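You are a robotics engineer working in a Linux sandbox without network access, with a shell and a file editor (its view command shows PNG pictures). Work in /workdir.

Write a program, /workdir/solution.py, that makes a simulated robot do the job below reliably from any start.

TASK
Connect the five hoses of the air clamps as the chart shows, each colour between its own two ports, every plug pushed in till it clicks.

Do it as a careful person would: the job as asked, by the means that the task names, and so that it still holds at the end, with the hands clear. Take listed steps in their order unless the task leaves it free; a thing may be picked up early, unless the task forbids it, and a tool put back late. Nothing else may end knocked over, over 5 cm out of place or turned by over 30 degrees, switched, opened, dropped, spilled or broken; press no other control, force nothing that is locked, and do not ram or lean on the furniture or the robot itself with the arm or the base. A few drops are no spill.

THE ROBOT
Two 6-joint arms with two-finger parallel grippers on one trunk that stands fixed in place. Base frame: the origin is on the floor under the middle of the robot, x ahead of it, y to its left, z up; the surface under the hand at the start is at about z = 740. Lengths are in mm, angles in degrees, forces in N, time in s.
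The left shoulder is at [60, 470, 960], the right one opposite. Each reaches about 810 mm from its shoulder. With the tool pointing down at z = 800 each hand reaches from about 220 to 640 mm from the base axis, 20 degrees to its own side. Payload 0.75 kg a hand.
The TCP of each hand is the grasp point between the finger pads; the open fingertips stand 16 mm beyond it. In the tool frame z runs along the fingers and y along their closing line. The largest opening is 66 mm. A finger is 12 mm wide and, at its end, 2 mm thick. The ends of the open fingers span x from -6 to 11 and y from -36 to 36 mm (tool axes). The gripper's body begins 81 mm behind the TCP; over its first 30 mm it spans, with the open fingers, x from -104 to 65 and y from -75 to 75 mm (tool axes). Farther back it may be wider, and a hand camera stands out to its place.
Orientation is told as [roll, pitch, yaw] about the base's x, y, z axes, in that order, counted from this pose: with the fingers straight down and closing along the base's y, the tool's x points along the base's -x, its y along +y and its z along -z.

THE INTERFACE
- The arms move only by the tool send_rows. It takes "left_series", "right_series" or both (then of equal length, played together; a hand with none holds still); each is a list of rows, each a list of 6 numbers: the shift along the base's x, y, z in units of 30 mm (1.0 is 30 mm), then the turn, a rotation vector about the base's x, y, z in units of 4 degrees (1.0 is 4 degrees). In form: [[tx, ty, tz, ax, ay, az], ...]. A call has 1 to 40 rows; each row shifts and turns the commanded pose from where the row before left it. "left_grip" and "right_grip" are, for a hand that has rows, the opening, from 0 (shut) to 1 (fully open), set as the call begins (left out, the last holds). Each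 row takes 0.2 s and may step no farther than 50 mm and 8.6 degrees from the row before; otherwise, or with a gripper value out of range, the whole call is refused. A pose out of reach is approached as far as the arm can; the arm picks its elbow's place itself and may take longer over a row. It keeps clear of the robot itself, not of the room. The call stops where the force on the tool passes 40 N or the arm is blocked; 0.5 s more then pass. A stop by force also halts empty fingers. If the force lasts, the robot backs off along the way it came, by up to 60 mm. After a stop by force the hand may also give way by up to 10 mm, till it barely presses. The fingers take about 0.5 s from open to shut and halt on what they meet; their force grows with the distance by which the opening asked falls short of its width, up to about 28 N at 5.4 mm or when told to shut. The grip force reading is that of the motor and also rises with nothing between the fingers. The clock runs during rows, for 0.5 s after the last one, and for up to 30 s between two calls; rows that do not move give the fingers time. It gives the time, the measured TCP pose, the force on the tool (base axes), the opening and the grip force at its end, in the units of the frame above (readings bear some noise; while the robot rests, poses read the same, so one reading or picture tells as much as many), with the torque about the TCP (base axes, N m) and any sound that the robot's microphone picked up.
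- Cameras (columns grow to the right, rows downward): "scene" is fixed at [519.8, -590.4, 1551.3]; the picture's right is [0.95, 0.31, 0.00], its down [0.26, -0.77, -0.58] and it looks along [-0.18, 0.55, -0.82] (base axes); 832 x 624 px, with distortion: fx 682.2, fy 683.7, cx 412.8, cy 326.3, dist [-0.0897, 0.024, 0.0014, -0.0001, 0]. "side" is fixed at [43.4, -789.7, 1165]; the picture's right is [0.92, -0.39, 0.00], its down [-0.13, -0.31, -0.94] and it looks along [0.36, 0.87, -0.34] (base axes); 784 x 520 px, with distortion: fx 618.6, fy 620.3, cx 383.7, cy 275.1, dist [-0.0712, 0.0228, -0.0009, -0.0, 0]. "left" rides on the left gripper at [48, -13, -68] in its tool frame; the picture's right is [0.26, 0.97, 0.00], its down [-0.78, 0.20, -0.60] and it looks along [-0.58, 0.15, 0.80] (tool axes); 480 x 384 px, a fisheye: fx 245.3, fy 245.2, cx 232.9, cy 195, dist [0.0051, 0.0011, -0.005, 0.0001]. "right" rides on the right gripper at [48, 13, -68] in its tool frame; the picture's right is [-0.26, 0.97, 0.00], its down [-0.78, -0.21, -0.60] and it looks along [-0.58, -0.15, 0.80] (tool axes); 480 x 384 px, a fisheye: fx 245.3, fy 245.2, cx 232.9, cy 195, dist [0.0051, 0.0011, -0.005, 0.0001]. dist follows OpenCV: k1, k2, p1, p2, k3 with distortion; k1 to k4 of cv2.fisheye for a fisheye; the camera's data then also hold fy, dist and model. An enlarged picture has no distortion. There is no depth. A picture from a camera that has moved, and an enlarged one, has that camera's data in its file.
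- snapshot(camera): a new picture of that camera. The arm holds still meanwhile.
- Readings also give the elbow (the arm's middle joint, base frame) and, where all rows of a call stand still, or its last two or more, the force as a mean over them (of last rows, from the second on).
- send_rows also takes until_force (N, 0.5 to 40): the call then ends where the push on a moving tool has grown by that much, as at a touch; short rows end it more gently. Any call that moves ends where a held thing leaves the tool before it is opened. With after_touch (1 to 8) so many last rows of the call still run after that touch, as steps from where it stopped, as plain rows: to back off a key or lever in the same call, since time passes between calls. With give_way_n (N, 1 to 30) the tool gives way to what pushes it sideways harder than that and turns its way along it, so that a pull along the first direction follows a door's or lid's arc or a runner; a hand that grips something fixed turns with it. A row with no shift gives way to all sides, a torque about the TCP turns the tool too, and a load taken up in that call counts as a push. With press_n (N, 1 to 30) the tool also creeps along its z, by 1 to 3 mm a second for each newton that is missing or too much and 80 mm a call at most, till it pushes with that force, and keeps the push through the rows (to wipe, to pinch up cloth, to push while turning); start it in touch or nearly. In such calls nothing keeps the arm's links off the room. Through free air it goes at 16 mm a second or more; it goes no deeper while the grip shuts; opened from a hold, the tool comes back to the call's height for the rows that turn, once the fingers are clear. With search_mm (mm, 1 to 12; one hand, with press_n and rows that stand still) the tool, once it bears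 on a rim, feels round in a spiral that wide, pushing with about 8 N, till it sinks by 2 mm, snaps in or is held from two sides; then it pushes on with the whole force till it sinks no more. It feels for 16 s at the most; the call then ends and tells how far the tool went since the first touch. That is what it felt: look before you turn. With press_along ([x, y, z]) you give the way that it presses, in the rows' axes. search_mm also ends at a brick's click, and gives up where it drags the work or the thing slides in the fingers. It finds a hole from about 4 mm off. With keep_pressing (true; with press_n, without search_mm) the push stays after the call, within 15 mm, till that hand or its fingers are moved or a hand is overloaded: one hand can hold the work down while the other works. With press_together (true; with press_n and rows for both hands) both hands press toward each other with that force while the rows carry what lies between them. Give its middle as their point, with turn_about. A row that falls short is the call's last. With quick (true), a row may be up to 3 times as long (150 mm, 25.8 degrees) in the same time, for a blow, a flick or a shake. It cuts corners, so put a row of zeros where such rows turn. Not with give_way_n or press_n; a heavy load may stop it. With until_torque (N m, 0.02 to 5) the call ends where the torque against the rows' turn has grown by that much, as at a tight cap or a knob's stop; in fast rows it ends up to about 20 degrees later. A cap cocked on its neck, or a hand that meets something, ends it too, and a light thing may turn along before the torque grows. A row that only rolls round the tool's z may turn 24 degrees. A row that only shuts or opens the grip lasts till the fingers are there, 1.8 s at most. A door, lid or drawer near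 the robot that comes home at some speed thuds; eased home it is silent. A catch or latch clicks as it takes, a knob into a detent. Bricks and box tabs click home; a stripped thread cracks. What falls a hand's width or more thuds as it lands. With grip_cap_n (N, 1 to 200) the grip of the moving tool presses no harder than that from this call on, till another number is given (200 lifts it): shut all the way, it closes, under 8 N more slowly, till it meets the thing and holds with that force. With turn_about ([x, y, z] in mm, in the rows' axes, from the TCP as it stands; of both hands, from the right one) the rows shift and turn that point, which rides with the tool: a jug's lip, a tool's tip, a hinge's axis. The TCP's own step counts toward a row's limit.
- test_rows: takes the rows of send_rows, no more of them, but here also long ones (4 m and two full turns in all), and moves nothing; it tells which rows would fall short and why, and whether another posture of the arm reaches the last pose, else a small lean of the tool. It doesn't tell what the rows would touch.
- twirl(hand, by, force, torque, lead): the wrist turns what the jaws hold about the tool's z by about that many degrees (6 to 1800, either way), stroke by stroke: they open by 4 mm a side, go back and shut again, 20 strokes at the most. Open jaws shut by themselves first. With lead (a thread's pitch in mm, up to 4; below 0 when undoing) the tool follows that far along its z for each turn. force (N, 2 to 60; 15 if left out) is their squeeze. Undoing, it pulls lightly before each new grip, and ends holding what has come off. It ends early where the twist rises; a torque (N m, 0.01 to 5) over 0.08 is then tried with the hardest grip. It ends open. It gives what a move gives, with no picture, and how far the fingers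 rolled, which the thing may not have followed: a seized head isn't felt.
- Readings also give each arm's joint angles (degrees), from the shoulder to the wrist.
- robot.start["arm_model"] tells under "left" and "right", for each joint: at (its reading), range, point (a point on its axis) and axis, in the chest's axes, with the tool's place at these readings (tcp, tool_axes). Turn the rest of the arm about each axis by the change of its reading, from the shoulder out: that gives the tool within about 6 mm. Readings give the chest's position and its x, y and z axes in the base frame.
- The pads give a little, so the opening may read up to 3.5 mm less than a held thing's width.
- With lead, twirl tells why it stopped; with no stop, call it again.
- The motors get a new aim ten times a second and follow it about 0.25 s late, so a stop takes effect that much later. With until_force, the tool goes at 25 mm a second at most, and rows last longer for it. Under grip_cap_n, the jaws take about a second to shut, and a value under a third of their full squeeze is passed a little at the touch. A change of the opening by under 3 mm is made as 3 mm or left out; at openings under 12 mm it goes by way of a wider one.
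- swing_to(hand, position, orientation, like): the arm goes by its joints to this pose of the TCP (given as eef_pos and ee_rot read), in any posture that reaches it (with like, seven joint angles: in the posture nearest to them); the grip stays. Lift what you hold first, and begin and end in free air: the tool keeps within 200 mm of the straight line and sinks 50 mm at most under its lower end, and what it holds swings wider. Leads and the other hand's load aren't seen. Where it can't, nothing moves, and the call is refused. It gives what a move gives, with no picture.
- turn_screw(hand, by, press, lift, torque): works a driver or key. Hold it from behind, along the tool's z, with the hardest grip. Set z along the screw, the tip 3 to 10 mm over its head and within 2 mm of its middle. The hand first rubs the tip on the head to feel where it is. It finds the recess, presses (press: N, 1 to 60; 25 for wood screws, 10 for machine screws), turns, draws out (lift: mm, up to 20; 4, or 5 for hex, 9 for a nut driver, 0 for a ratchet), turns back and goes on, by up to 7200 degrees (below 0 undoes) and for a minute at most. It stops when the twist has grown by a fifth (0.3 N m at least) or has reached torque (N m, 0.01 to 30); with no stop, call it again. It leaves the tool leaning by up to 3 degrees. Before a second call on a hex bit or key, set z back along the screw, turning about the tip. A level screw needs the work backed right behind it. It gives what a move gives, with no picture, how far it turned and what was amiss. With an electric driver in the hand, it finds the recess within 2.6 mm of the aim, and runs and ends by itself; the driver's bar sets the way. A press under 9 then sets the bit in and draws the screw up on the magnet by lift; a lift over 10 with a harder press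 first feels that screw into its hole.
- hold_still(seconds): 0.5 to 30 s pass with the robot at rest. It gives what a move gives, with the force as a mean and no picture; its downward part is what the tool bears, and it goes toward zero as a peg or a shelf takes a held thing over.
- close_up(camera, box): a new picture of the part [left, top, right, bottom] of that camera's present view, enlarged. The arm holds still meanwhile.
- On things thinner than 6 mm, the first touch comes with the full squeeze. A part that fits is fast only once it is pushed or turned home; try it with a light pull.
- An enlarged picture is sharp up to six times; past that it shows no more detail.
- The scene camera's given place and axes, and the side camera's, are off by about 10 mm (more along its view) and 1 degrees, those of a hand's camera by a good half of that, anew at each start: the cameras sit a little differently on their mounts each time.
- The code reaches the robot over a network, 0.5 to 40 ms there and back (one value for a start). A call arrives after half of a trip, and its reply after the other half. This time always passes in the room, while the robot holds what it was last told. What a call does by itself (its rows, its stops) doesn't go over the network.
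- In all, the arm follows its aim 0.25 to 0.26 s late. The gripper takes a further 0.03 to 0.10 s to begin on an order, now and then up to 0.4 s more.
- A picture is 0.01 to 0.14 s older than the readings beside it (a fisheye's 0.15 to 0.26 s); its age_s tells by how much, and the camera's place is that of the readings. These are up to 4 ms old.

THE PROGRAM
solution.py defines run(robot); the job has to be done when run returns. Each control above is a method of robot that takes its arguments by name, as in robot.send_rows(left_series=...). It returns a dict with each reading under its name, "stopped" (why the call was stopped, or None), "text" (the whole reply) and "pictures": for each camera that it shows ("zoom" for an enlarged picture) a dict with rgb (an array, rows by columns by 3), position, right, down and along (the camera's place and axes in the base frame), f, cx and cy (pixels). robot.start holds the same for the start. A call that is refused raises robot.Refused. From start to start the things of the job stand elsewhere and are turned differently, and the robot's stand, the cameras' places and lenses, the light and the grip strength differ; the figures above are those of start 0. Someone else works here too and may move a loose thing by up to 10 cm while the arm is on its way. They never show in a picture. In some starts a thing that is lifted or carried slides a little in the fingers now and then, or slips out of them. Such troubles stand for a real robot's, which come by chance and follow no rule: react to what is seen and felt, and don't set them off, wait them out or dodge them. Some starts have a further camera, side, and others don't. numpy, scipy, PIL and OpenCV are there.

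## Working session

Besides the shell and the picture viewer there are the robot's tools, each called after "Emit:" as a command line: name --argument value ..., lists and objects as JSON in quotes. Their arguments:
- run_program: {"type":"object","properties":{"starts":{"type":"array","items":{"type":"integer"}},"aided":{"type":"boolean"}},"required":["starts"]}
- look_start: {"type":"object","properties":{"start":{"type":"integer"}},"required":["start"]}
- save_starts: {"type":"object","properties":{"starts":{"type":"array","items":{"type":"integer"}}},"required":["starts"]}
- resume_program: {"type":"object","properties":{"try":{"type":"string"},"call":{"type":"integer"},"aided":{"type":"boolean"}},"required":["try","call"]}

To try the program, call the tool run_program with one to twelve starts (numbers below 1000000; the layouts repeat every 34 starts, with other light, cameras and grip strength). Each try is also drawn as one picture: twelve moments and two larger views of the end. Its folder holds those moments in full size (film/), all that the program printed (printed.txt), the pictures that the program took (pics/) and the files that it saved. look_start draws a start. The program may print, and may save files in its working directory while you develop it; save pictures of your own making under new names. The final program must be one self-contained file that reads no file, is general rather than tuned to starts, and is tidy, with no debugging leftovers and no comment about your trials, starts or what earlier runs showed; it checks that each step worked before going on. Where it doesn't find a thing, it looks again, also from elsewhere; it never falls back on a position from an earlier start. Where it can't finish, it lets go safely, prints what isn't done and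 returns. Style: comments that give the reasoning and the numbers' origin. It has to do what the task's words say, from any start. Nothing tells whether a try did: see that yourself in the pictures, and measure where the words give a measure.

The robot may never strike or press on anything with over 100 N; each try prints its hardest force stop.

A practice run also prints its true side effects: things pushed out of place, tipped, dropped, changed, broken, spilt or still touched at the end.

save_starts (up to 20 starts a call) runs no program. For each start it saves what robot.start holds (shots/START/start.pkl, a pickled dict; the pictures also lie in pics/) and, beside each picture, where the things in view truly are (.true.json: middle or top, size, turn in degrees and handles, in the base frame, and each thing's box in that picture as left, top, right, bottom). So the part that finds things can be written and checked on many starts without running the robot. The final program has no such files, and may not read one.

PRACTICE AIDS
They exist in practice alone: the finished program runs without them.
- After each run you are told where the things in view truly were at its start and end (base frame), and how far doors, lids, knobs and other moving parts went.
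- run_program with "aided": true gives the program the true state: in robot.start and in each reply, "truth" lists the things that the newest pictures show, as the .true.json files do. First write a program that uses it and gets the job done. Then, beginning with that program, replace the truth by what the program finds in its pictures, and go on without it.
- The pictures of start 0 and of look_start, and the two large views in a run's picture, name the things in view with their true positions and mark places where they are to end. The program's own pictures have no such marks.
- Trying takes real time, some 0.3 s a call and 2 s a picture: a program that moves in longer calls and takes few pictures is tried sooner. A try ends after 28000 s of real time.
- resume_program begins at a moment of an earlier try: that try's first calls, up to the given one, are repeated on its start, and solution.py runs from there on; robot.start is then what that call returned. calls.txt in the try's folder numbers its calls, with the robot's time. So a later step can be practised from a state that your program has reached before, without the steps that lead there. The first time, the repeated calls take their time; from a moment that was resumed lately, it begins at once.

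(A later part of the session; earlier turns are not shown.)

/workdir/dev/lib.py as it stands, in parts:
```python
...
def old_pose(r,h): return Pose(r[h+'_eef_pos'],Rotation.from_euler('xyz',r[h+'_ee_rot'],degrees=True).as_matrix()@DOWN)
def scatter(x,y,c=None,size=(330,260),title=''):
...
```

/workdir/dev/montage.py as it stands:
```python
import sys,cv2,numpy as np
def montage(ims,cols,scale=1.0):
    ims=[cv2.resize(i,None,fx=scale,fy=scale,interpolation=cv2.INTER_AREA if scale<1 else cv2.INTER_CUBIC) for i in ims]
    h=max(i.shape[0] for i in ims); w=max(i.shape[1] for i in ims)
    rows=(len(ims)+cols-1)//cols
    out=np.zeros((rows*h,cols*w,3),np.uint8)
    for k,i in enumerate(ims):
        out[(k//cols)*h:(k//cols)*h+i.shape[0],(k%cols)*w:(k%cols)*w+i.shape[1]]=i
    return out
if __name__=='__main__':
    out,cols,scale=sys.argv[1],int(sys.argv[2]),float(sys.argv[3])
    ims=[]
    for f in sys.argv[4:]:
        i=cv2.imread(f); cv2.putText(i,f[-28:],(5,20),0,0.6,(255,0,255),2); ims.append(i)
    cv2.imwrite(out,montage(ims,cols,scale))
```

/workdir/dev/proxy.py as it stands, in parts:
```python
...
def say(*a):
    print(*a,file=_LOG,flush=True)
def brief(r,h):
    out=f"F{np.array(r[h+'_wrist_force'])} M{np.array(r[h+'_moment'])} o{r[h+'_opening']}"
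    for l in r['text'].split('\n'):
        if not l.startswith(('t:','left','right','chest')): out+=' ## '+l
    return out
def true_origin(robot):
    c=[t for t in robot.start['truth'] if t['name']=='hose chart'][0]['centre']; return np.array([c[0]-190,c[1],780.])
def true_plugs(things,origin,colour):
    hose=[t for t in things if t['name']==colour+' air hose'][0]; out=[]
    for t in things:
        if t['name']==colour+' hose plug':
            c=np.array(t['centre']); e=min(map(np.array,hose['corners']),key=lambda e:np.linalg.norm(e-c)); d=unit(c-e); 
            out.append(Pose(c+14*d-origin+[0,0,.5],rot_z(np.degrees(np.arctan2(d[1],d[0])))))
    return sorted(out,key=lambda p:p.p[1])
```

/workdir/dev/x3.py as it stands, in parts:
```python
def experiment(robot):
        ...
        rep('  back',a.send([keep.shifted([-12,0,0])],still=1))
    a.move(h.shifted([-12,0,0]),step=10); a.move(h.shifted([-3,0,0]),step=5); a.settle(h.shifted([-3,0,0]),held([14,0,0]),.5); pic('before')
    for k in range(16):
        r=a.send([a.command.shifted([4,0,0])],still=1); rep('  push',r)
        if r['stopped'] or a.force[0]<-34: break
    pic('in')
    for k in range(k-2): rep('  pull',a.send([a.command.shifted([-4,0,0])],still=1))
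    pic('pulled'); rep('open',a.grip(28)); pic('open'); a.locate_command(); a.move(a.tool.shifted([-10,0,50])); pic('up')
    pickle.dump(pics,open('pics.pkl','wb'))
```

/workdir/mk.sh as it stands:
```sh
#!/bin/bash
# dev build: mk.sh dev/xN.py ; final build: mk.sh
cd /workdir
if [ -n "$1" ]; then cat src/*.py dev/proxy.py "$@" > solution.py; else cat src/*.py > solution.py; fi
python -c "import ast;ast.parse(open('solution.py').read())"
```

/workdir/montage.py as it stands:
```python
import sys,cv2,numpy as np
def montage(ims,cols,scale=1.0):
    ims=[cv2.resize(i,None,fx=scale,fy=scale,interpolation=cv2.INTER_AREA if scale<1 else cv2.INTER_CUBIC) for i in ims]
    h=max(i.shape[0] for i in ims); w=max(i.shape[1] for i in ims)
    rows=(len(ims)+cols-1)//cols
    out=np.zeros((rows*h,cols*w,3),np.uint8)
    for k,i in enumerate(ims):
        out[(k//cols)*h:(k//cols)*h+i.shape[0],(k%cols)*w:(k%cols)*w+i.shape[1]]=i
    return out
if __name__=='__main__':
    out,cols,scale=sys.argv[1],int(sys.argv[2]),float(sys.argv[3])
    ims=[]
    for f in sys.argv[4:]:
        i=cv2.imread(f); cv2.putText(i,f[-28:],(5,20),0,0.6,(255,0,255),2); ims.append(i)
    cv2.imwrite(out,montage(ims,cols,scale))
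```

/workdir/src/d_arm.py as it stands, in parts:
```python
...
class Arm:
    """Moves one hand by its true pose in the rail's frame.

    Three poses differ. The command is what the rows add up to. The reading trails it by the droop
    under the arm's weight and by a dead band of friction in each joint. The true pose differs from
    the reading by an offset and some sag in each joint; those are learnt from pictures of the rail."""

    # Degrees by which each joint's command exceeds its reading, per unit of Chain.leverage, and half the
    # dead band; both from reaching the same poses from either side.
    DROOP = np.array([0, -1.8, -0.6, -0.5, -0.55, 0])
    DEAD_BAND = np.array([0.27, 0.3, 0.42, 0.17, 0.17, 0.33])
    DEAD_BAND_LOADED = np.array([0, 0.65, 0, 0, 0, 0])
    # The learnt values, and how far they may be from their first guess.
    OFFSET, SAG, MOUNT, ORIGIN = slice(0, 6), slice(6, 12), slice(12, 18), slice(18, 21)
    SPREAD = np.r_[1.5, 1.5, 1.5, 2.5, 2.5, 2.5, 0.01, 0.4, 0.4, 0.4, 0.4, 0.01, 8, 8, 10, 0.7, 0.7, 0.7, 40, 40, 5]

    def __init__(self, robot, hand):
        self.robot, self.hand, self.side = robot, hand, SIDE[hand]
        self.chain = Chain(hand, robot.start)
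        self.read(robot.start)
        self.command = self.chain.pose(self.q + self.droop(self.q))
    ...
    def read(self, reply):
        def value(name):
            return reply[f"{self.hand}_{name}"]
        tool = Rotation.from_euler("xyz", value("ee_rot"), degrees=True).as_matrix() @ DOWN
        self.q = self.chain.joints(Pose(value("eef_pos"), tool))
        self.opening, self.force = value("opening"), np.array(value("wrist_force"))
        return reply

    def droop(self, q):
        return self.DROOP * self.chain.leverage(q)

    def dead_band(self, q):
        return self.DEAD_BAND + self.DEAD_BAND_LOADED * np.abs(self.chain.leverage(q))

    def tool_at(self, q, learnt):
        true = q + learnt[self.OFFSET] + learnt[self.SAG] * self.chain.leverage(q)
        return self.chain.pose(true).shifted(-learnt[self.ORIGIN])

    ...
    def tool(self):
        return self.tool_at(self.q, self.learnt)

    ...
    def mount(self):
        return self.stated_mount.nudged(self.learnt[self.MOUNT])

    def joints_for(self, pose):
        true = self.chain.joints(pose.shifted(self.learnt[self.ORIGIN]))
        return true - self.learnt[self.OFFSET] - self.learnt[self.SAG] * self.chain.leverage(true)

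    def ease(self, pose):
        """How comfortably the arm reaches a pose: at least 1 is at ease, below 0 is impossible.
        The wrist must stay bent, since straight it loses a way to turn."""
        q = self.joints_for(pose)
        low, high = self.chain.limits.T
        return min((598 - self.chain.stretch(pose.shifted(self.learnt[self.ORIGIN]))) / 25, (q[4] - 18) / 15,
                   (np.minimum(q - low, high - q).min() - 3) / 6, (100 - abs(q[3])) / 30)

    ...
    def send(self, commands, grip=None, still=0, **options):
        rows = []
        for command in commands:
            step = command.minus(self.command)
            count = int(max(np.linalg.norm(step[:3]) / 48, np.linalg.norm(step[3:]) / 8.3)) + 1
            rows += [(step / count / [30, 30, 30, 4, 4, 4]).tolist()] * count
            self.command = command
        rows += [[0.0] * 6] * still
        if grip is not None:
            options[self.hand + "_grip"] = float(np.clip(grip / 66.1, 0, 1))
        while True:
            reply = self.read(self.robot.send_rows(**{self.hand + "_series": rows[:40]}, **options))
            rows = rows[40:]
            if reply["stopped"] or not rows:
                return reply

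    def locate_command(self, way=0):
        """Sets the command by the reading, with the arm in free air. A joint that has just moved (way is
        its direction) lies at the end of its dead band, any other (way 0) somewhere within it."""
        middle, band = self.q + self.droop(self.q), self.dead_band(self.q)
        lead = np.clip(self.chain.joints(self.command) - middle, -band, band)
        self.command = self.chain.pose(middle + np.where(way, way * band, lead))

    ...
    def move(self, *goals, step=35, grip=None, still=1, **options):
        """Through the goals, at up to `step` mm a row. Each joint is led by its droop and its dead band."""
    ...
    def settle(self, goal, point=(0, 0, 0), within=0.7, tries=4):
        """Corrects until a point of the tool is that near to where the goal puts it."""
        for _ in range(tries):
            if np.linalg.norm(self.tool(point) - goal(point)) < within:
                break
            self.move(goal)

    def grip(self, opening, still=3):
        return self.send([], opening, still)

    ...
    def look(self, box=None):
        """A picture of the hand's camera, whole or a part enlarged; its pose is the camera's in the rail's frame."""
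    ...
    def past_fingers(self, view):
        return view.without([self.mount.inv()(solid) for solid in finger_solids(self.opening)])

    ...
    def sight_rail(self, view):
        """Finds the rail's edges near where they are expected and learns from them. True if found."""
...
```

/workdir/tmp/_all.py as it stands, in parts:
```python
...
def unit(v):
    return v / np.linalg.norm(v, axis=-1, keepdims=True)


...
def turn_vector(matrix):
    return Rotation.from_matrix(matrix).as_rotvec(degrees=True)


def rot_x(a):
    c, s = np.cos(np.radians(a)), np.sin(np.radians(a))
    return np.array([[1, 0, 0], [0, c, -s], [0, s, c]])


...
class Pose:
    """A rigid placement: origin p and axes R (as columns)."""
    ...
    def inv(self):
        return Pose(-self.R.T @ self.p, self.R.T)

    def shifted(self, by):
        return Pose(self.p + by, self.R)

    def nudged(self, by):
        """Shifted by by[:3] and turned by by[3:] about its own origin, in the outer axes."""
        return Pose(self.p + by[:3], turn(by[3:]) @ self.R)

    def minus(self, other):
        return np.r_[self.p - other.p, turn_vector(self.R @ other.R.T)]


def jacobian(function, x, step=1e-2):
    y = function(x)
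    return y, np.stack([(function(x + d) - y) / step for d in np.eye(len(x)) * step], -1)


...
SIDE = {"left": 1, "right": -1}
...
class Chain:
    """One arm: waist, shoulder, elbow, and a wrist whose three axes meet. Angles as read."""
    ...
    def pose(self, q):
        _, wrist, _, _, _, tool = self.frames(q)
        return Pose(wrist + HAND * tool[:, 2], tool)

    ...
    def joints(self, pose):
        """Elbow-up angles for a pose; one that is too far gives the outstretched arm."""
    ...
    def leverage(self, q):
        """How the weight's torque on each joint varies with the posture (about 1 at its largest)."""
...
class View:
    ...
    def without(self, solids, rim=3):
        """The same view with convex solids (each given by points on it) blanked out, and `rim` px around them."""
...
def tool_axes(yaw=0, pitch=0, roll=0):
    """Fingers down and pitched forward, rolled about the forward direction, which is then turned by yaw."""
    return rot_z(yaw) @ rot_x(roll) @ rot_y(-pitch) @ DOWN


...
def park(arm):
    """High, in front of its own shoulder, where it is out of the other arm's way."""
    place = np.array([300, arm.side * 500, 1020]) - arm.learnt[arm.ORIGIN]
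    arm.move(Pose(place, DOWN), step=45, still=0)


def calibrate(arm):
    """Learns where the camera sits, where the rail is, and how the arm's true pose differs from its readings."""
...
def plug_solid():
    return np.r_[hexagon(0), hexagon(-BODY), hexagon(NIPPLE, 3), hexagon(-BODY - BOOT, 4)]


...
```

```bash
cd /workdir && python - <<'EOF'
import sys; sys.path.insert(0,'dev')
from lib import *
O=pickle.load(open('runs/012_start0/out.pkl','rb')); ims=[]
for j in range(6):
    D=[o for o in O if o[1]==j]; x=[o[4][j] for o in D]; y=[o[3][j] for o in D]
    print(j,np.polyfit(x,y,1)); ims.append(scatter(x,y,[o[0]=='left' for o in D],title=str(j)))
cv2.imwrite('tmp/a.png',montage(ims,3))
EOF
sed 's/  */ /g; s/\[ /[/g' runs/012_start0/dev.txt | head -12
```

```text
0 [ 0.71 -0.1 ]
1.3342352019738735
right 0 0.33 lag [0.79 0. -0. -0. -0. 0. ] tau [1.26 -1.13 -0.61 0.13 -0.35 -0.17] [0.06 0.92 0.73] [1.08, -1.46, -2.33] 
right 0 0.67 lag [1.63 -0.01 0.07 -0.21 -0.06 0.21] tau [2.29 -2.18 -1.59 0.12 -0.46 -0.03] [0.06 0.95 0.74] [1.39, -4.41, -4.0] 
right 0 1 lag [2.43 -0. 0.05 -0.2 -0.05 0.2 ] tau [3.87 -2.56 -2.18 0.23 -1.17 -0.19] [0.06 0.85 0.74] [1.92, -6.91, -4.19] 
right 0 0.5 lag [1.26 -0.01 0.12 -0.41 -0.11 0.41] tau [2.52 -2.26 -1.91 0.08 -1. -0.2 ] [0.06 0.89 0.76] [0.49, -4.72, -3.61] 
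right 0 0 lag [0.06 -0.02 0.12 -0.4 -0.1 0.4 ] tau [-0.01 -0.82 0.44 0.11 0.28 0.15] [0.06 0.88 0.66] [3.39, 2.77, -1.96] 
right 0 -0.33 lag [-0.71 0.02 0.04 -0.42 0.04 0.43] tau [-1.27 -0.17 1.48 0.17 0.67 0.08] [0.08 0.88 0.68] [3.65, 6.4, -1.47] 
right 0 -0.67 lag [-1.56 0.01 0.01 -0.21 0.03 0.13] tau [-2.52 1.1 2.26 0.16 1.07 0.19] [0.07 0.85 0.65] [2.54, 7.96, 0.75] 
right 0 -1 lag [-2.26 0.05 0.01 -0.65 0.12 0.5 ] tau [-2.96 -0.47 -0.68 -0.29 0.25 0.19] [0.09 0.8 0.72] [-5.08, 2.3, -0.47] 
right 0 -0.5 lag [-1.06 0.04 0.04 -0.66 0.11 0.51] tau [-1.28 -0.48 -0.79 -0.42 -0.12 0.14] [0.09 0.91 0.71] [-2.64, 0.51, 0.2] 
right 0 0 lag [0.04 0. 0.04 -0.24 -0.01 -0.01] tau [0.26 -0.91 -0.74 -0.16 0.04 0.14] [0.07 0.96 0.75] [0.05, -1.29, -1.36] 
right 1 0.33 lag [0.05 0.81 0.02 -0.23 0. -0.02] tau [0.67 1.36 -0.15 0.1 -0.5 0.04] [0.07 0.85 0.75] [-1.89, -3.24, 3.46] Traceback (most recent call last):
  File "<stdin>", line 6, in <module>
  File "/workdir/dev/lib.py", line 20, in scatter
    c=np.zeros(len(x)) if c is None else (np.asarray(c,float)-np.min(c))/(np.ptp(c)+1e-9)
                                                                          ~~~~~~^^^
    return _methods._ptp(a, axis=axis, out=out, **kwargs)
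           ~~~~~~~~~~~~~^^^^^^^^^^^^^^^^^^^^^^^^^^^^^^^^^
    return um.subtract(
           ~~~~~~~~~~~^
        umr_maximum(a, axis, None, out, keepdims),
        ^^^^^^^^^^^^^^^^^^^^^^^^^^^^^^^^^^^^^^^^^^
        umr_minimum(a, axis, None, None, keepdims),
        ^^^^^^^^^^^^^^^^^^^^^^^^^^^^^^^^^^^^^^^^^^^
        out
        ^^^
    )
    ^
TypeError: numpy boolean subtract, the `-` operator, is not supported, use the bitwise_xor, the `^` operator, or the logical_xor function instead.
```

View /workdir/tmp/a.png

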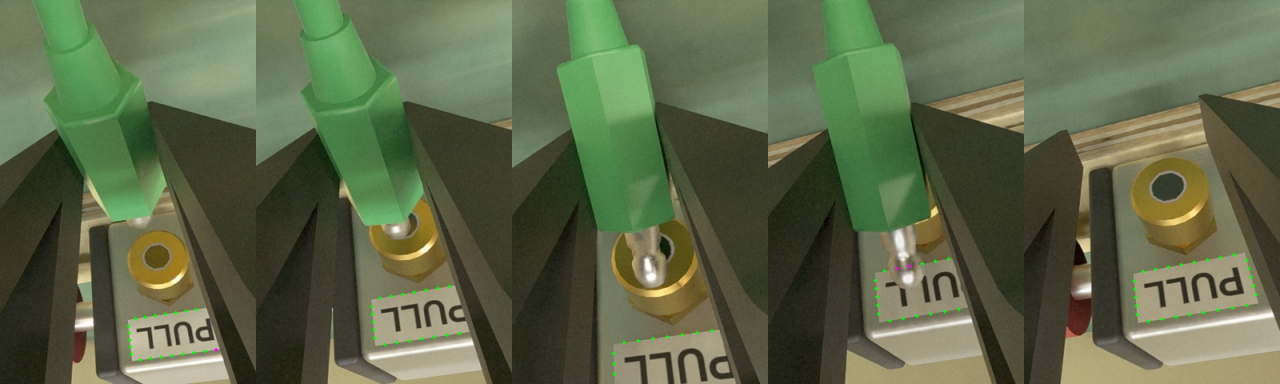

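```bash
cd /workdir && python - <<'EOF'
import sys; sys.path.insert(0,'dev')
from lib import *
O=pickle.load(open('runs/012_start0/out.pkl','rb')); ims=[]
for j in range(6):
    D=[o for o in O if o[1]==j]; x=[o[4][j] for o in D]; y=[o[3][j] for o in D]
    print(j,np.polyfit(x,y,1),1/np.polyfit(y,x,1)[0]); ims.append(scatter(x,y,[float(o[0]=='left') for o in D],title=str(j)))
cv2.imwrite('tmp/a.png',montage(ims,3))
EOF
```

```text
0 [ 0.71 -0.1 ] 0.7250321572730326
1 [0.32 0.15] 0.34246245885686316
2 [0.2  0.13] 0.21943984129037503
3 [ 1.29 -0.26] 1.3515858094802753
4 [0.88 0.1 ] 1.257944461483556
5 [ 1.97 -0.02] 2.1073602425773665
```

View /workdir/tmp/a.png

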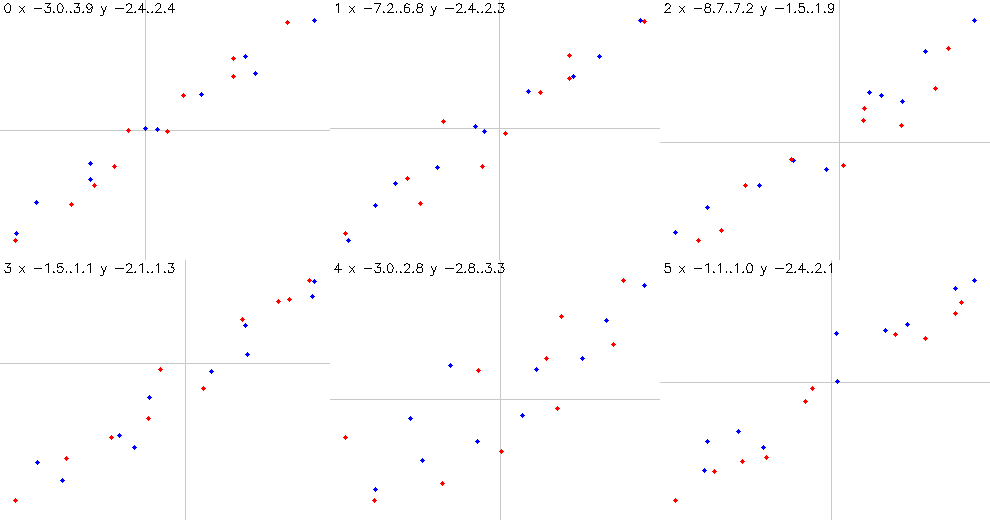

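```bash
cd /workdir && ls runs/011_start0/film | head -30; python - <<'EOF'
import sys; sys.path.insert(0,'dev')
from lib import *
O=pickle.load(open('runs/012_start0/out.pkl','rb'))
for j in range(6):
    D=[o for o in O if o[1]==j]; x=np.array([o[4][j] for o in D]); y=np.array([o[3][j] for o in D])
    s=np.array([1,1,1,-1,-1,-1,-1,-1,1,1]*2)
    k=np.linalg.lstsq(np.c_[y,s,np.ones(20)],x,rcond=None)[0]; print(j,'C',1/k[0],k,np.std(x-np.c_[y,s,np.ones(20)]@k))
F=sorted(glob.glob('runs/011_start0/film/*.png'))
cv2.imwrite('tmp/a.png',montage([cv2.imread(F[i]) for i in (4,5,9,11)],2,.7))
EOF
```

```text
00_0s.png
01_12s.png
02_31s.png
03_43s.png
04_55s.png
05_71s.png
06_83s.png
07_99s.png
08_111s.png
09_123s.png
10_144s.png
11_157s.png
0 C 0.7068478994114406 [ 1.41 -0.1   0.15] 0.31513035227578423
1 C 0.3135296292657801 [ 3.19 -0.72 -0.46] 0.7659692199103975
2 C 0.24293026056865188 [ 4.12  0.63 -0.62] 1.2561261186745956
3 C 1.1604236246506314 [ 0.86 -0.15  0.22] 0.1577240302253706
4 C 0.8723423477012312 [ 1.15 -0.99 -0.11] 0.5347377106270654
5 C 2.053232409581878 [ 0.49 -0.02  0.01] 0.17162109604346515
```

View /workdir/tmp/a.png

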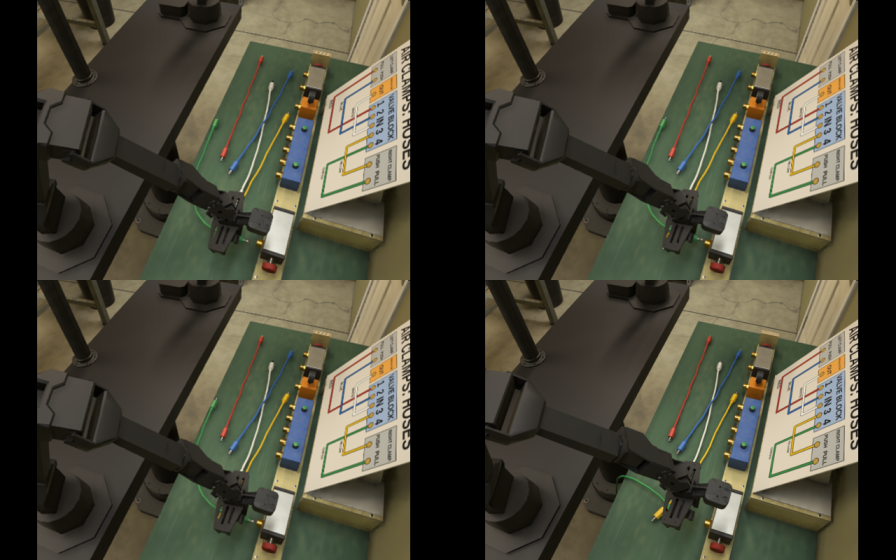

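```bash
cd /workdir && python - <<'EOF'
s=open('src/d_arm.py').read()
s=s.replace('''    # The learnt values, and how far''','''    # Degrees by which each joint yields to 1 N m, from loading one joint at a time with the hand held fast.
    YIELD = np.array([0.71, 0.31, 0.23, 1.2, 0.9, 2.05])
    # The learnt values, and how far''')
s=s.replace('''    def grip(self, opening''','''    def press(self, goal, point, force, way, rows=3):
        """Aims at the goal while a point of the tool exerts a force (N). The waist yields some 3 mm to each
        newton and the elbow a tenth of that, so a command that simply lay farther ahead would push askew;
        each joint is led instead by what its own share of the load bends it, and by its friction along `way`."""
        q = self.joints_for(goal)
        _, slope = jacobian(lambda angles: self.tool_at(angles, self.learnt)(point), q)
        torque = np.degrees(slope.T @ force) / 1000
        sliding = np.tanh((self.joints_for(goal.shifted(way)) - q) / 0.01)
        first = self.chain.joints(self.command)
        last = q + self.droop(q) + sliding * self.dead_band(q) + self.YIELD * torque
        return self.send([self.chain.pose(first + (last - first) * (k + 1) / rows) for k in range(rows)])

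    def grip(self, opening''')
open('src/d_arm.py','w').write(s)
EOF
cat > dev/x5.py <<'EOF'
def experiment(robot):
    arms={h:Arm(robot,h) for h in SIDE}
    O=true_origin(robot)
    park(arms['left']); a=arms['right']; calibrate(a)
    G=np.array([3.5,0,10.5]); pics=[]; X=np.array([1.,0,0])
    def grasp(plug,pitch=20,at=-18):
        R=plug.R@tool_axes(0,pitch); return Pose(plug([at,0,0])-R@G,R)
    for colour,py,roll in (('yellow',-230,0),('white',0,20),('blue',46,25)):
        plug=true_plugs(robot.start['truth'],O,colour)[0]
        def pic(tag,box=(130,100,350,300)):
            v=a.look(box); pics.append((tag,robot.last['pictures']['zoom'],v.pose.p,v.pose.R,a.tool.p,a.tool.R,a.opening,robot.last.get('truth')))
            say('   truth',[np.array(t['centre'])-O for t in robot.last.get('truth',[]) if t['name']==colour+' hose plug']); return v
        g=grasp(plug); held=g.inv()@plug; tip=held([14,0,0])
        h=Pose([-14,py,0],rot_x(roll))@held.inv(); say(colour,a.ease(g),a.ease(h))
        def rep(tag,r): say(tag,'tip',a.tool(tip)-[0,py,0],turn_vector(a.tool.R@h.R.T),brief(r,a.hand))
        a.move(g.shifted([0,0,70]),grip=28)
        a.move(g.shifted([0,0,25])); a.move(g,step=8); a.settle(g)
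        rep('closed',a.grip(0,4)); a.move(g.shifted([0,0,70]),step=15); pic('lifted')
        a.move(h.shifted([-60,0,30])); a.move(h.shifted([-22,0,0]),step=10)
        say('sight',a.sight_rail(a.past_fingers(pic('front')).without([a.mount.inv()(held(plug_solid()))])))
        for x in (-13,-7,-3): rep('near',a.move(h.shifted([x,0,0]),step=5))
        F=0; x=-3
        for k in range(14):
            r=a.press(h.shifted([min(x+4,14),0,0]),tip,F*X,X); rep('  push %d'%F,r)
            x2=a.tool(tip)[0]
            if r['stopped'] or 'click' in r['text'] or F>=32: break
            if x2-x<1.5: F+=4
            x=x2
        pic('in'); x=a.tool(tip)[0]
        rep('relax',a.press(h.shifted([x,0,0]),tip,0*X,0*X,4))
        for F in (3,6): rep('pull %d'%F,a.press(h.shifted([x,0,0]),tip,-F*X,-X))
        rep('relax',a.press(h.shifted([x,0,0]),tip,0*X,0*X))
        rep('open',a.grip(28)); pic('open'); a.locate_command(); a.move(a.tool.shifted([-10,0,50]),step=15); pic('up')
    pickle.dump(pics,open('pics.pkl','wb'))
EOF
./mk.sh dev/x5.py
```

```text
(no output)
```

Emit:
run_program --starts '[0]' --aided true

```text
start 0: the program ran to its end; ended at 168 s after 124 calls; force stops 1, the hardest at 40 N; side effects: none; picture: runs/013_start0/film.png
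truly, at the start (base frame, mm): green air hose middle [317.0, -69.0, 744.0]; green hose plug middle [308.0, 167.0, 747.0], turned -44.0 degrees; green hose plug middle [327.0, -305.0, 747.0], turned 23.0 degrees; red air hose middle [330.0, 148.0, 744.0]; red hose plug middle [327.0, 384.0, 747.0], turned -35.0 degrees; red hose plug middle [332.0, -88.0, 747.0], turned -88.0 degrees; yellow air hose middle [448.0, -116.0, 744.0]; yellow hose plug middle [485.0, 117.0, 747.0], turned 136.0 degrees; yellow hose plug middle [411.0, -349.0, 747.0], turned 114.0 degrees; blue air hose middle [421.0, 107.0, 746.0]; blue hose plug middle [456.0, 340.0, 747.0], turned 71.0 degrees; blue hose plug middle [375.0, -124.0, 747.0], turned -20.0 degrees; white air hose middle [421.0, 16.0, 745.0]; white hose plug middle [402.0, 251.0, 747.0], turned 4.0 degrees; white hose plug middle [421.0, -219.0, 747.0], turned 178.0 degrees; hose chart middle [693.0, -35.0, 963.0], turned -90.0 degrees
truly, at the end (base frame, mm): green air hose middle [317.0, -69.0, 744.0]; green hose plug middle [308.0, 167.0, 747.0], turned -57.0 degrees; green hose plug middle [327.0, -305.0, 747.0], turned -23.0 degrees; red air hose middle [330.0, 148.0, 744.0]; red hose plug middle [327.0, 384.0, 747.0], turned 27.0 degrees; red hose plug middle [332.0, -88.0, 747.0], turned 173.0 degrees; yellow air hose middle [365.0, -115.0, 753.0]; yellow hose plug middle [353.0, 112.0, 748.0], turned -5.0 degrees; yellow hose plug middle [490.0, -265.0, 780.0], turned -95.0 degrees; blue air hose middle [387.0, 157.0, 757.0]; blue hose plug middle [455.0, 362.0, 748.0], turned -32.0 degrees; blue hose plug middle [487.0, 12.0, 779.0], turned -94.0 degrees; white air hose middle [386.0, 102.0, 755.0]; white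 hose plug middle [415.0, 323.0, 749.0], turned -22.0 degrees; white hose plug middle [490.0, -35.0, 780.0], turned -89.0 degrees; hose chart middle [693.0, -35.0, 963.0], turned -90.0 degrees
```

```bash
cd /workdir && cat runs/013_start0/dev.txt | sed 's/  */ /g; s/\[ /[/g; s/M\[[^]]*\]//' | cut -c1-260
```

```text
yellow 2.4856549826458374 0.7235315623810379
closed tip [-97.61 -112.46 -31.93] [-0.19 0.21 -99.02] F[3.5 2.2 -0.5]  o15.7
 truth [array([-19., 142., -33.]), array([-94., -315., 37.])]
 truth [array([-27., 118., -31.]), array([-51., -228., 0.])]
sight True
near tip [-12.42 -1.92 -0.1 ] [-0.15 0.23 -0.06] F[-4.8 -2.1 3. ]  o15.7
near tip [-7.66 0.68 -0.17] [-0.05 -0.04 -0.32] F[-6.7 -3.4 0.5]  o15.7
near tip [-4.32 0.71 -0.67] [-0.03 0.04 -0.1 ] F[-7.4 -2.8 1. ]  o15.7
 push 0 tip [1.51 0.84 0.7 ] [0.01 -0.07 -0.07] F[-7.1 -4.1 2.8]  o15.7
 push 0 tip [3.49 0.5 -1.12] [0.02 0.22 -0.05] F[-9.5 -3.6 1.5]  o15.7
 push 0 tip [4.91 0.37 -1.34] [-0.15 0.42 0.01] F[-11.7 -4. 3.6]  o15.7
 push 4 tip [6.87 0.44 -1.17] [-0.13 0.38 0.51] F[-13.2 -3.7 3.5]  o15.7
 push 4 tip [8.77 0.32 -1.21] [-0.03 0.48 0.36] F[-15.2 -4.9 3.1]  o15.7
 push 4 tip [8.97 0.22 -1.2 ] [-0.02 0.48 0.36] F[-15.3 -5.2 3.1]  o15.7
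 push 8 tip [9.68 0.43 -1.26] [-0.21 0.37 0.69] F[-19.6 -6.2 3.4]  o15.7
 push 12 tip [10.47 0.47 -1.14] [-0.3 0.28 0.66] F[-20.3 -3.5 3.6]  o15.7
 push 16 tip [11.66 0.28 -1.43] [-0.12 0.16 0.72] F[-28.3 -5.6 3.9]  o15.7
 push 20 tip [14.71 0.31 -0.73] [-0.02 -0.35 0.83] F[-26.2 -3.8 -0.7]  o15.7 ## heard: snap
 push 20 tip [15.14 0.34 -0.7 ] [0.07 -0.36 0.86] F[-26.3 -4. -0.7]  o15.7
 push 24 tip [15.73 0.19 -0.71] [0.07 -0.36 0.77] F[-35.5 -7. 0.9]  o15.7
 push 28 tip [16.26 0.29 -0.46] [0.16 -0.45 0.6 ] F[-32.9 -2.1 0.5]  o15.7
 push 32 tip [18.66 0.71 0.49] [0.35 -0.98 1.04] F[-34.8 -1.7 -2.3]  o15.7
 truth [array([-27., 118., -31.]), array([-13., -230., 0.])]
relax tip [18.3 0.1 0.7] [0.09 -0.43 0.39] F[-1.9 -1. -6.4]  o15.7
pull 3 tip [18.31 0.04 0.67] [0.27 -0.32 0.16] F[2.5 0. -6.2]  o15.7
pull 6 tip [18.28 0.01 0.74] [0.18 -0.32 0.13] F[8.5 0.3 -7. ]  o15.7
relax tip [18.33 0.08 0.71] [0.2 -0.03 0.26] F[-3.1 -0.8 -2.7]  o15.7
open tip [18.04 -0.78 0.72] [-0.08 0.08 0.36] F[-4.9 -2.5 -0.6]  o27.6
 truth [array([-27., 118., -31.]), array([-13., -230., 0.])]
 truth [array([-27., 118., -31.]), array([-13., -230., 0.])]
white 2.6730209768897617 0.7845612274726015
closed tip [-85.01 -212.96 -33.78] [-15.71 16.23 -91.56] F[0.7 -0.1 5.1]  o15.7
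 truth [array([-100., 277., -32.]), array([-80., -182., 38.])]
 truth [array([-108., 310., -30.]), array([-50., 1., 4.])]
sight True
near tip [-12.45 -1.59 -1.37] [-0.23 0.18 0.17] F[-8.7 -8.9 2.7]  o15.7
near tip [-7.16 0.9 -0.06] [-0.12 0.08 0.25] F[-7. -8.2 3.4]  o15.7
near tip [-3.14 0.76 1.11] [0.06 -0.02 -0.16] F[-6.9 -8.5 2.9]  o15.7
 push 0 tip [0.43 -0. -0.61] [0.16 -0.05 -0.23] F[-8.5 -8.4 2.3]  o15.7
 push 0 tip [3.54 0.27 -0.5 ] [0.06 -0.24 -0.05] F[-8.4 -8.3 2.4]  o15.7
 push 0 tip [4.72 0.52 -0.43] [-0.08 -0.01 -0.08] F[-11.9 -10.2 4.3]  o15.7
 push 4 tip [6.14 0.5 -0.46] [-0.06 -0.04 0.22] F[-16. -11. 4.3]  o15.7
 push 8 tip [9.38 0.34 -0.29] [-0.2 -0.42 0.29] F[-17.9 -10.4 2.9]  o15.7
 push 8 tip [10.19 0.68 -0.63] [-0.26 -0.19 0.09] F[-20.9 -12.9 5.3]  o15.7
 push 12 tip [11.29 0.76 -0.4 ] [-0.25 -0.2 0.2 ] F[-16.9 -4.4 4.4]  o15.7
 push 16 tip [13.66 0.43 -0.23] [-0.03 -0.65 0.16] F[-21.3 -5. 1.7]  o15.7 ## heard: snap
 push 16 tip [14.11 0.42 -0.15] [0.05 -0.76 0.19] F[-20.9 -5.2 1.9]  o15.7
 push 20 tip [15.45 0.55 -0.3 ] [0.15 -0.78 0.22] F[-32.5 -12.2 1.9]  o15.7
 push 24 tip [15.7 0.55 -0.49] [0.18 -0.58 0.14] F[-0.7 1. 1.8]  o15.7 ## stops so far: 1 ## stopped in row 3 (right hand): the arm was blocked; the commanded pose is now the measured one
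 truth [array([-104., 311., -31.]), array([-13., 0., 0.])]
relax tip [15.41 0.93 -1.81] [-0.91 1.49 -0.41] F[4.9 -20.2 8.6]  o15.7 ## stops so far: 1
pull 3 tip [15.06 0.94 -1.88] [-0.99 1.6 -0.43] F[0. 1.8 0.1]  o15.7 ## stops so far: 2 ## stopped in row 1 (right hand): the arm was blocked; the commanded pose is now the measured one
pull 6 tip [15.08 0.98 -1.81] [-1.11 1.41 -0.27] F[3.4 1.2 1.9]  o15.7 ## stops so far: 2
relax tip [15.2 1.09 -1.9 ] [-1.17 1.62 -0.18] F[-14.2 -11.6 7.6]  o15.7 ## stops so far: 2
open tip [24.28 -5.36 -1.95] [-0.83 1.27 -1.08] F[-5.6 -6. 2.6]  o28.0 ## stops so far: 2
 truth [array([-104., 311., -31.]), array([-13., 0., 0.])]
 truth [array([-104., 311., -31.]), array([-13., -1., 0.])]
blue 1.9130606422557481 0.7543473118316429
closed tip [-135.14 -162.99 -31.4 ] [-17.99 22.13 -101.56] F[-7.3 -10.1 3.8]  o16.1 ## stops so far: 2
 truth [array([-48., 367., -32.]), array([-127., -79., 36.])]
 truth [array([-47., 399., -32.]), array([-59., 46., 0.])]
sight True
near tip [-13.59 -0.96 -0.48] [0. -0.01 -0.03] F[-8. -9. 2.3]  o15.7 ## stops so far: 2
near tip [-7.5 -0.35 -0.4 ] [-0.03 0.11 -0.1 ] F[-8.7 -8.9 2.4]  o15.7 ## stops so far: 2
near tip [-2.75 0.37 0.17] [0. 0.11 0.04] F[-8.2 -10.2 2.9]  o15.7 ## stops so far: 2
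 push 0 tip [0.85 0.45 0.43] [0.11 0.09 -0. ] F[-8.9 -9.9 2.9]  o15.7 ## stops so far: 2
 push 0 tip [4.59 0.06 0.31] [-0.19 -0.16 0.13] F[-7.8 -10.3 2.1]  o15.7 ## stops so far: 2
 push 0 tip [7.43 1.01 -0.04] [-0.16 -0.05 -0.03] F[-8.7 -8.8 2.3]  o15.7 ## stops so far: 2
 push 0 tip [11.32 -0.11 -0.14] [-0.21 0.18 -0.32] F[-10.4 -10.4 1.9]  o15.7 ## stops so far: 2
 push 0 tip [12.43 -0.08 -0.4 ] [-0.36 0.3 -0.15] F[-13.3 -14.1 4.1]  o15.7 ## stops so far: 2
 push 4 tip [15.51 -0.17 -0.2 ] [-0.3 -0.02 -0.03] F[-11.9 -7.8 3.6]  o15.7 ## stops so far: 2
 push 4 tip [15.71 -0.17 -0.3 ] [-0.3 -0.02 -0.03] F[-12.9 -9.6 5. ]  o15.7 ## stops so far: 2
 push 8 tip [16.65 -0.26 -0.2 ] [-0.33 -0.23 0.06] F[-18.1 -10.2 2.1]  o15.7 ## stops so far: 2
 push 12 tip [17.26 -0.2 0.03] [-0.07 -0.38 0.04] F[-10.1 2.3 1.5]  o15.7 ## stops so far: 2
 push 16 tip [17.67 -0.21 0.09] [-0.19 -0.56 0.1 ] F[-19.9 -6.1 0.4]  o15.7 ## stops so far: 2
 push 20 tip [18.76 -0.22 -0.04] [-0.15 -0.89 0.21] F[-18.3 1.6 -0.3]  o15.7 ## stops so far: 2
 push 24 tip [19.82 -0.29 0.15] [0.04 -0.93 0.27] F[-1.3 -3.3 1.1]  o15.7 ## stops so far: 3 ## stopped in row 3 (right hand): the arm was blocked; the commanded pose is now the measured one
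 truth [array([-48., 397., -32.]), array([-16., 46., 0.])]
relax tip [19.91 0.68 -2.55] [-2.4 2.32 0.35] F[-4.1 -4.4 1.3]  o15.7 ## stops so far: 4, the hardest at 40 N ## stopped in row 4 (right hand): the force on the tool passed its limit at 40 N (the readings are from after the stop); the commanded pose is now the
pull 3 tip [19.86 0.43 -2.41] [-2.16 2.08 0.2 ] F[13.2 11.4 -2.7]  o15.7 ## stops so far: 4, the hardest at 40 N
pull 6 tip [19.76 0.43 -2.31] [-2.16 2.08 0.2 ] F[9.4 4.3 -2.3]  o15.7 ## stops so far: 4, the hardest at 40 N
relax tip [19.74 0.5 -2.29] [-2.25 2.08 0.47] F[-7.8 -8.7 -1.3]  o15.7 ## stops so far: 4, the hardest at 40 N
open tip [20.01 1.7 -0.3 ] [-2.04 2.17 0.36] F[-9. -9.5 1.6]  o28.0 ## stops so far: 4, the hardest at 40 N
 truth [array([-48., 397., -32.]), array([-16., 47., -1.])]
 truth [array([-48., 397., -32.]), array([-16., 47., -1.])]
```

```bash
cd /workdir && cat > dev/t_blocked.py <<'EOF'
from lib import *
run=sys.argv[1]; h=sys.argv[2]
L=pickle.load(open(f'runs/{run}/log.pkl','rb')); st=L[0][2]; ch=Chain(h,st)
DROOP=Arm.DROOP
q=ch.joints(old_pose(st,h)); cmd=ch.pose(q+DROOP*ch.leverage(q))
for n,kw,r in L[1:]:
    if n=='send_rows' and h+'_series' in kw:
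        for row in kw[h+'_series']: cmd=cmd.nudged(np.array(row)*[30,30,30,4,4,4])
        P=old_pose(r,h); q=ch.joints(P); d=cmd.minus(P)
        if np.linalg.norm(d[:3])>45 or r['stopped']: print(r['t'],d,'%.0f %.1f'%(np.linalg.norm(d[:3]),np.linalg.norm(d[3:])),ch.joints(cmd)-q,r['stopped'])
        if r['stopped']: cmd=P; print({k:v for k,v in r.items() if k not in('pictures','text','truth') and not k.startswith(('left','right','chest'))})
    if 'snap' in r['text']: print({k:v for k,v in r.items() if k not in('pictures','text','truth') and not k.startswith(('left','right','chest'))})
EOF
python dev/t_blocked.py 013_start0 right
```

```text
61.4 [ 37.62 -10.81  29.84   2.75  -5.4   -1.69] 49 6.3 [-3.42 -1.55 -2.82 -0.91 -1.98 -0.54] None
{'stopped': None, 't': 61.4, 'heard': 'snap'}
62.6 [ 37.22 -10.81  29.84   2.66  -5.41  -1.73] 49 6.3 [-3.35 -1.57 -2.78 -1.09 -1.91 -0.31] None
63.7 [ 42.33 -13.38  33.98   3.    -6.31  -1.83] 56 7.2 [-3.9  -1.83 -2.98 -1.44 -2.48 -0.34] None
64.8 [ 47.49 -16.35  37.98   3.23  -7.12  -1.86] 63 8.0 [-4.49 -2.03 -3.25 -1.69 -2.93 -0.6 ] None
66.0 [ 50.88 -19.51  41.65   3.38  -7.52  -2.53] 69 8.6 [-4.92 -2.21 -3.59 -1.77 -2.77 -0.32] None
106.9 [ 44.76 -19.81  25.33   2.73  -3.71  -3.37] 55 5.7 [-4.2  -1.05 -1.74 -0.88 -1.78 -0.19] None
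108.0 [ 54.01 -28.14  29.4    2.82  -4.1   -4.37] 68 6.6 [-5.29 -1.28 -2.   -1.03 -1.65 -0.23] None
{'stopped': None, 't': 108.0, 'heard': 'snap'}
109.2 [ 53.61 -28.14  29.4    2.74  -3.98  -4.41] 67 6.5 [-5.26 -1.28 -2.05 -1.01 -1.45 -0.19] None
110.3 [ 63.56 -37.08  33.6    2.95  -4.79  -5.45] 81 7.8 [-6.38 -1.59 -2.01 -1.65 -1.9   0.16] None
111.8 [ 74.32 -46.22  37.74   3.21  -5.83  -6.35] 95 9.2 [-7.56 -1.84 -2.01 -2.34 -2.59  0.33] stopped in row 3 (right hand): the arm was blocked; the commanded pose is now the measured one
{'stopped': 'stopped in row 3 (right hand): the arm was blocked; the commanded pose is now the measured one', 't': 111.8, 'stops so far': 1, 'stopped in row 3 (right hand)': 'the arm was blocked; the commanded pose is now the measured one'}
113.2 [-69.74  52.03 -17.54  -0.26   2.6    6.9 ] 89 7.4 [ 7.78  1.81 -0.45  2.37  0.46 -0.39] None
113.8 [-80.31  59.49 -14.48  -0.06   2.73   7.77] 101 8.2 [ 8.98  1.45 -0.36  2.53  0.64 -0.13] stopped in row 1 (right hand): the arm was blocked; the commanded pose is now the measured one
{'stopped': 'stopped in row 1 (right hand): the arm was blocked; the commanded pose is now the measured one', 't': 113.8, 'stops so far': 2, 'stopped in row 1 (right hand)': 'the arm was blocked; the commanded pose is now the measured one'}
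155.8 [ 40.72 -28.06  10.31   0.93  -2.05  -3.76] 51 4.4 [-4.18 -0.37 -0.62 -1.14 -1.09  0.19] None
157.0 [ 53.49 -38.02  14.25   1.37  -2.67  -5.  ] 67 5.8 [-5.59 -0.58 -0.71 -1.22 -1.53  0.08] None
158.1 [ 65.42 -48.35  18.53   1.63  -3.15  -6.31] 83 7.2 [-6.93 -0.82 -0.91 -1.43 -1.64  0.17] None
159.3 [ 77.09 -58.95  22.45   1.73  -3.93  -7.56] 100 8.7 [-8.18 -1.03 -1.02 -2.2  -1.92  0.61] stopped in row 3 (right hand): the arm was blocked; the commanded pose is now the measured one
{'stopped': 'stopped in row 3 (right hand): the arm was blocked; the commanded pose is now the measured one', 't': 159.3, 'stops so far': 3, 'stopped in row 3 (right hand)': 'the arm was blocked; the commanded pose is now the measured one'}
161.0 [-77.28  60.46 -16.13   1.37   1.53   7.51] 99 7.8 [ 8.26  1.93 -0.48  2.35 -1.63 -0.23] stopped in row 4 (right hand): the force on the tool passed its limit at 40 N (the readings are from after the stop); the commanded pose is now the measured one
{'stopped': 'stopped in row 4 (right hand): the force on the tool passed its limit at 40 N (the readings are from after the stop); the commanded pose is now the measured one', 't': 161.0, 'stops so far': '4, the hardest at 40 N', 'stopped in row 4 (right hand)': 'the force on the tool passed its limit at 40 N (the readings are from after the stop); the commanded pose is now the measured one'}
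```

```bash
cd /workdir && python - <<'EOF'
s=open('src/d_arm.py').read()
s=s.replace('''            if reply["stopped"] or not rows:
                return reply
''','''            if reply["stopped"]:      # a stop puts the command where the hand is
                self.command = self.chain.pose(self.q)
            if reply["stopped"] or not rows:
                return reply
''')
open('src/d_arm.py','w').write(s)
EOF
cat > dev/x6.py <<'EOF'
def experiment(robot):
    arms={h:Arm(robot,h) for h in SIDE}
    O=true_origin(robot)
    park(arms['left']); a=arms['right']; calibrate(a)
    G=np.array([3.5,0,10.5]); X=np.array([1.,0,0])
    def grasp(plug,pitch=20,at=-18):
        R=plug.R@tool_axes(0,pitch); return Pose(plug([at,0,0])-R@G,R)
    for colour,py,roll in (('white',0,20),):
        plug=true_plugs(robot.start['truth'],O,colour)[0]
        g=grasp(plug); held=g.inv()@plug; tip=held([14,0,0])
        h=Pose([-14,py,0],rot_x(roll))@held.inv(); say(colour,a.ease(g),a.ease(h))
        def rep(tag,r): say(tag,'tip',a.tool(tip)-[0,py,0],turn_vector(a.tool.R@h.R.T),'lead %.0f'%np.linalg.norm(a.command.p-a.chain.pose(a.q).p),r.get('right_mean force'),brief(r,a.hand))
        a.move(g.shifted([0,0,70]),grip=28)
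        a.move(g.shifted([0,0,25])); a.move(g,step=8); a.settle(g)
        a.grip(0,4); a.move(g.shifted([0,0,70]),step=15)
        a.move(h.shifted([-60,0,30])); a.move(h.shifted([-22,0,0]),step=10)
        say('sight',a.sight_rail(a.past_fingers(a.look((130,100,350,300))).without([a.mount.inv()(held(plug_solid()))])))
        for x in (-13,-7,-3): a.move(h.shifted([x,0,0]),step=5)
        for x,F in ((1,0),(5,0),(9,4),(12,10),(14,16),(14,19)): rep('push %d'%F,a.press(h.shifted([x,0,0]),tip,F*X,X))
        def here(): return h.shifted([a.tool(tip)[0],0,0])
        rep('still',a.send([],still=5))
        for F in ((22,4,0),(25,6,0),(28,8,0),(19,0,0)):
            a.press(here(),tip,np.array(F,float),X); rep('ff %s'%(F,),a.send([],still=5))
        d=unit(a.command.p-a.chain.pose(a.q).p-[0,0,10]); say(d)
        for n in (20,25,30):
            rep('press %d'%n,a.send([],still=8,press_n=n,press_along=d.tolist()))
            rep('still',a.send([],still=4))
        rep('back',a.send([a.command.shifted(-30*d)],still=4))
        rep('back',a.send([a.command.shifted(-30*d)],still=4))
        for n in (10,20,30):
            rep('press x %d'%n,a.send([],still=10,press_n=n,press_along=[1,0,0]))
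            rep('still',a.send([],still=4))
        rep('reset',a.send([a.command.shifted([2,0,0])],still=0,until_force=.5))
        rep('still',a.send([],still=4))
        rep('open',a.grip(28))
EOF
./mk.sh dev/x6.py
```

```text
(no output)
```

Emit:
run_program --starts '[0]' --aided true

```text
start 0: the program ran to its end; ended at 96 s after 61 calls; force stops 8, the hardest at 40 N; side effects: none; picture: runs/014_start0/film.png
truly, at the start (base frame, mm): green air hose middle [317.0, -69.0, 744.0]; green hose plug middle [308.0, 167.0, 747.0], turned -44.0 degrees; green hose plug middle [327.0, -305.0, 747.0], turned 23.0 degrees; red air hose middle [330.0, 148.0, 744.0]; red hose plug middle [327.0, 384.0, 747.0], turned -35.0 degrees; red hose plug middle [332.0, -88.0, 747.0], turned -88.0 degrees; yellow air hose middle [448.0, -116.0, 744.0]; yellow hose plug middle [485.0, 117.0, 747.0], turned 136.0 degrees; yellow hose plug middle [411.0, -349.0, 747.0], turned 114.0 degrees; blue air hose middle [421.0, 107.0, 746.0]; blue hose plug middle [456.0, 340.0, 747.0], turned 71.0 degrees; blue hose plug middle [375.0, -124.0, 747.0], turned -20.0 degrees; white air hose middle [421.0, 16.0, 745.0]; white hose plug middle [402.0, 251.0, 747.0], turned 4.0 degrees; white hose plug middle [421.0, -219.0, 747.0], turned 178.0 degrees; hose chart middle [693.0, -35.0, 963.0], turned -90.0 degrees
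truly, at the end (base frame, mm): green air hose middle [317.0, -69.0, 744.0]; green hose plug middle [308.0, 167.0, 747.0], turned -44.0 degrees; green hose plug middle [327.0, -305.0, 747.0], turned 23.0 degrees; red air hose middle [330.0, 148.0, 744.0]; red hose plug middle [327.0, 384.0, 747.0], turned -37.0 degrees; red hose plug middle [332.0, -88.0, 747.0], turned -92.0 degrees; yellow air hose middle [416.0, 44.0, 744.0]; yellow hose plug middle [415.0, 271.0, 748.0], turned 164.0 degrees; yellow hose plug middle [495.0, -173.0, 747.0], turned 18.0 degrees; blue air hose middle [368.0, 161.0, 746.0]; blue hose plug middle [464.0, 371.0, 748.0], turned -125.0 degrees; blue hose plug middle [350.0, -69.0, 747.0], turned 159.0 degrees; white air hose middle [377.0, 107.0, 754.0]; white hose plug middle [415.0, 323.0, 748.0], turned -25.0 degrees; white hose plug middle [490.0, -35.0, 780.0], turned -92.0 degrees; hose chart middle [693.0, -35.0, 963.0], turned -90.0 degrees
```

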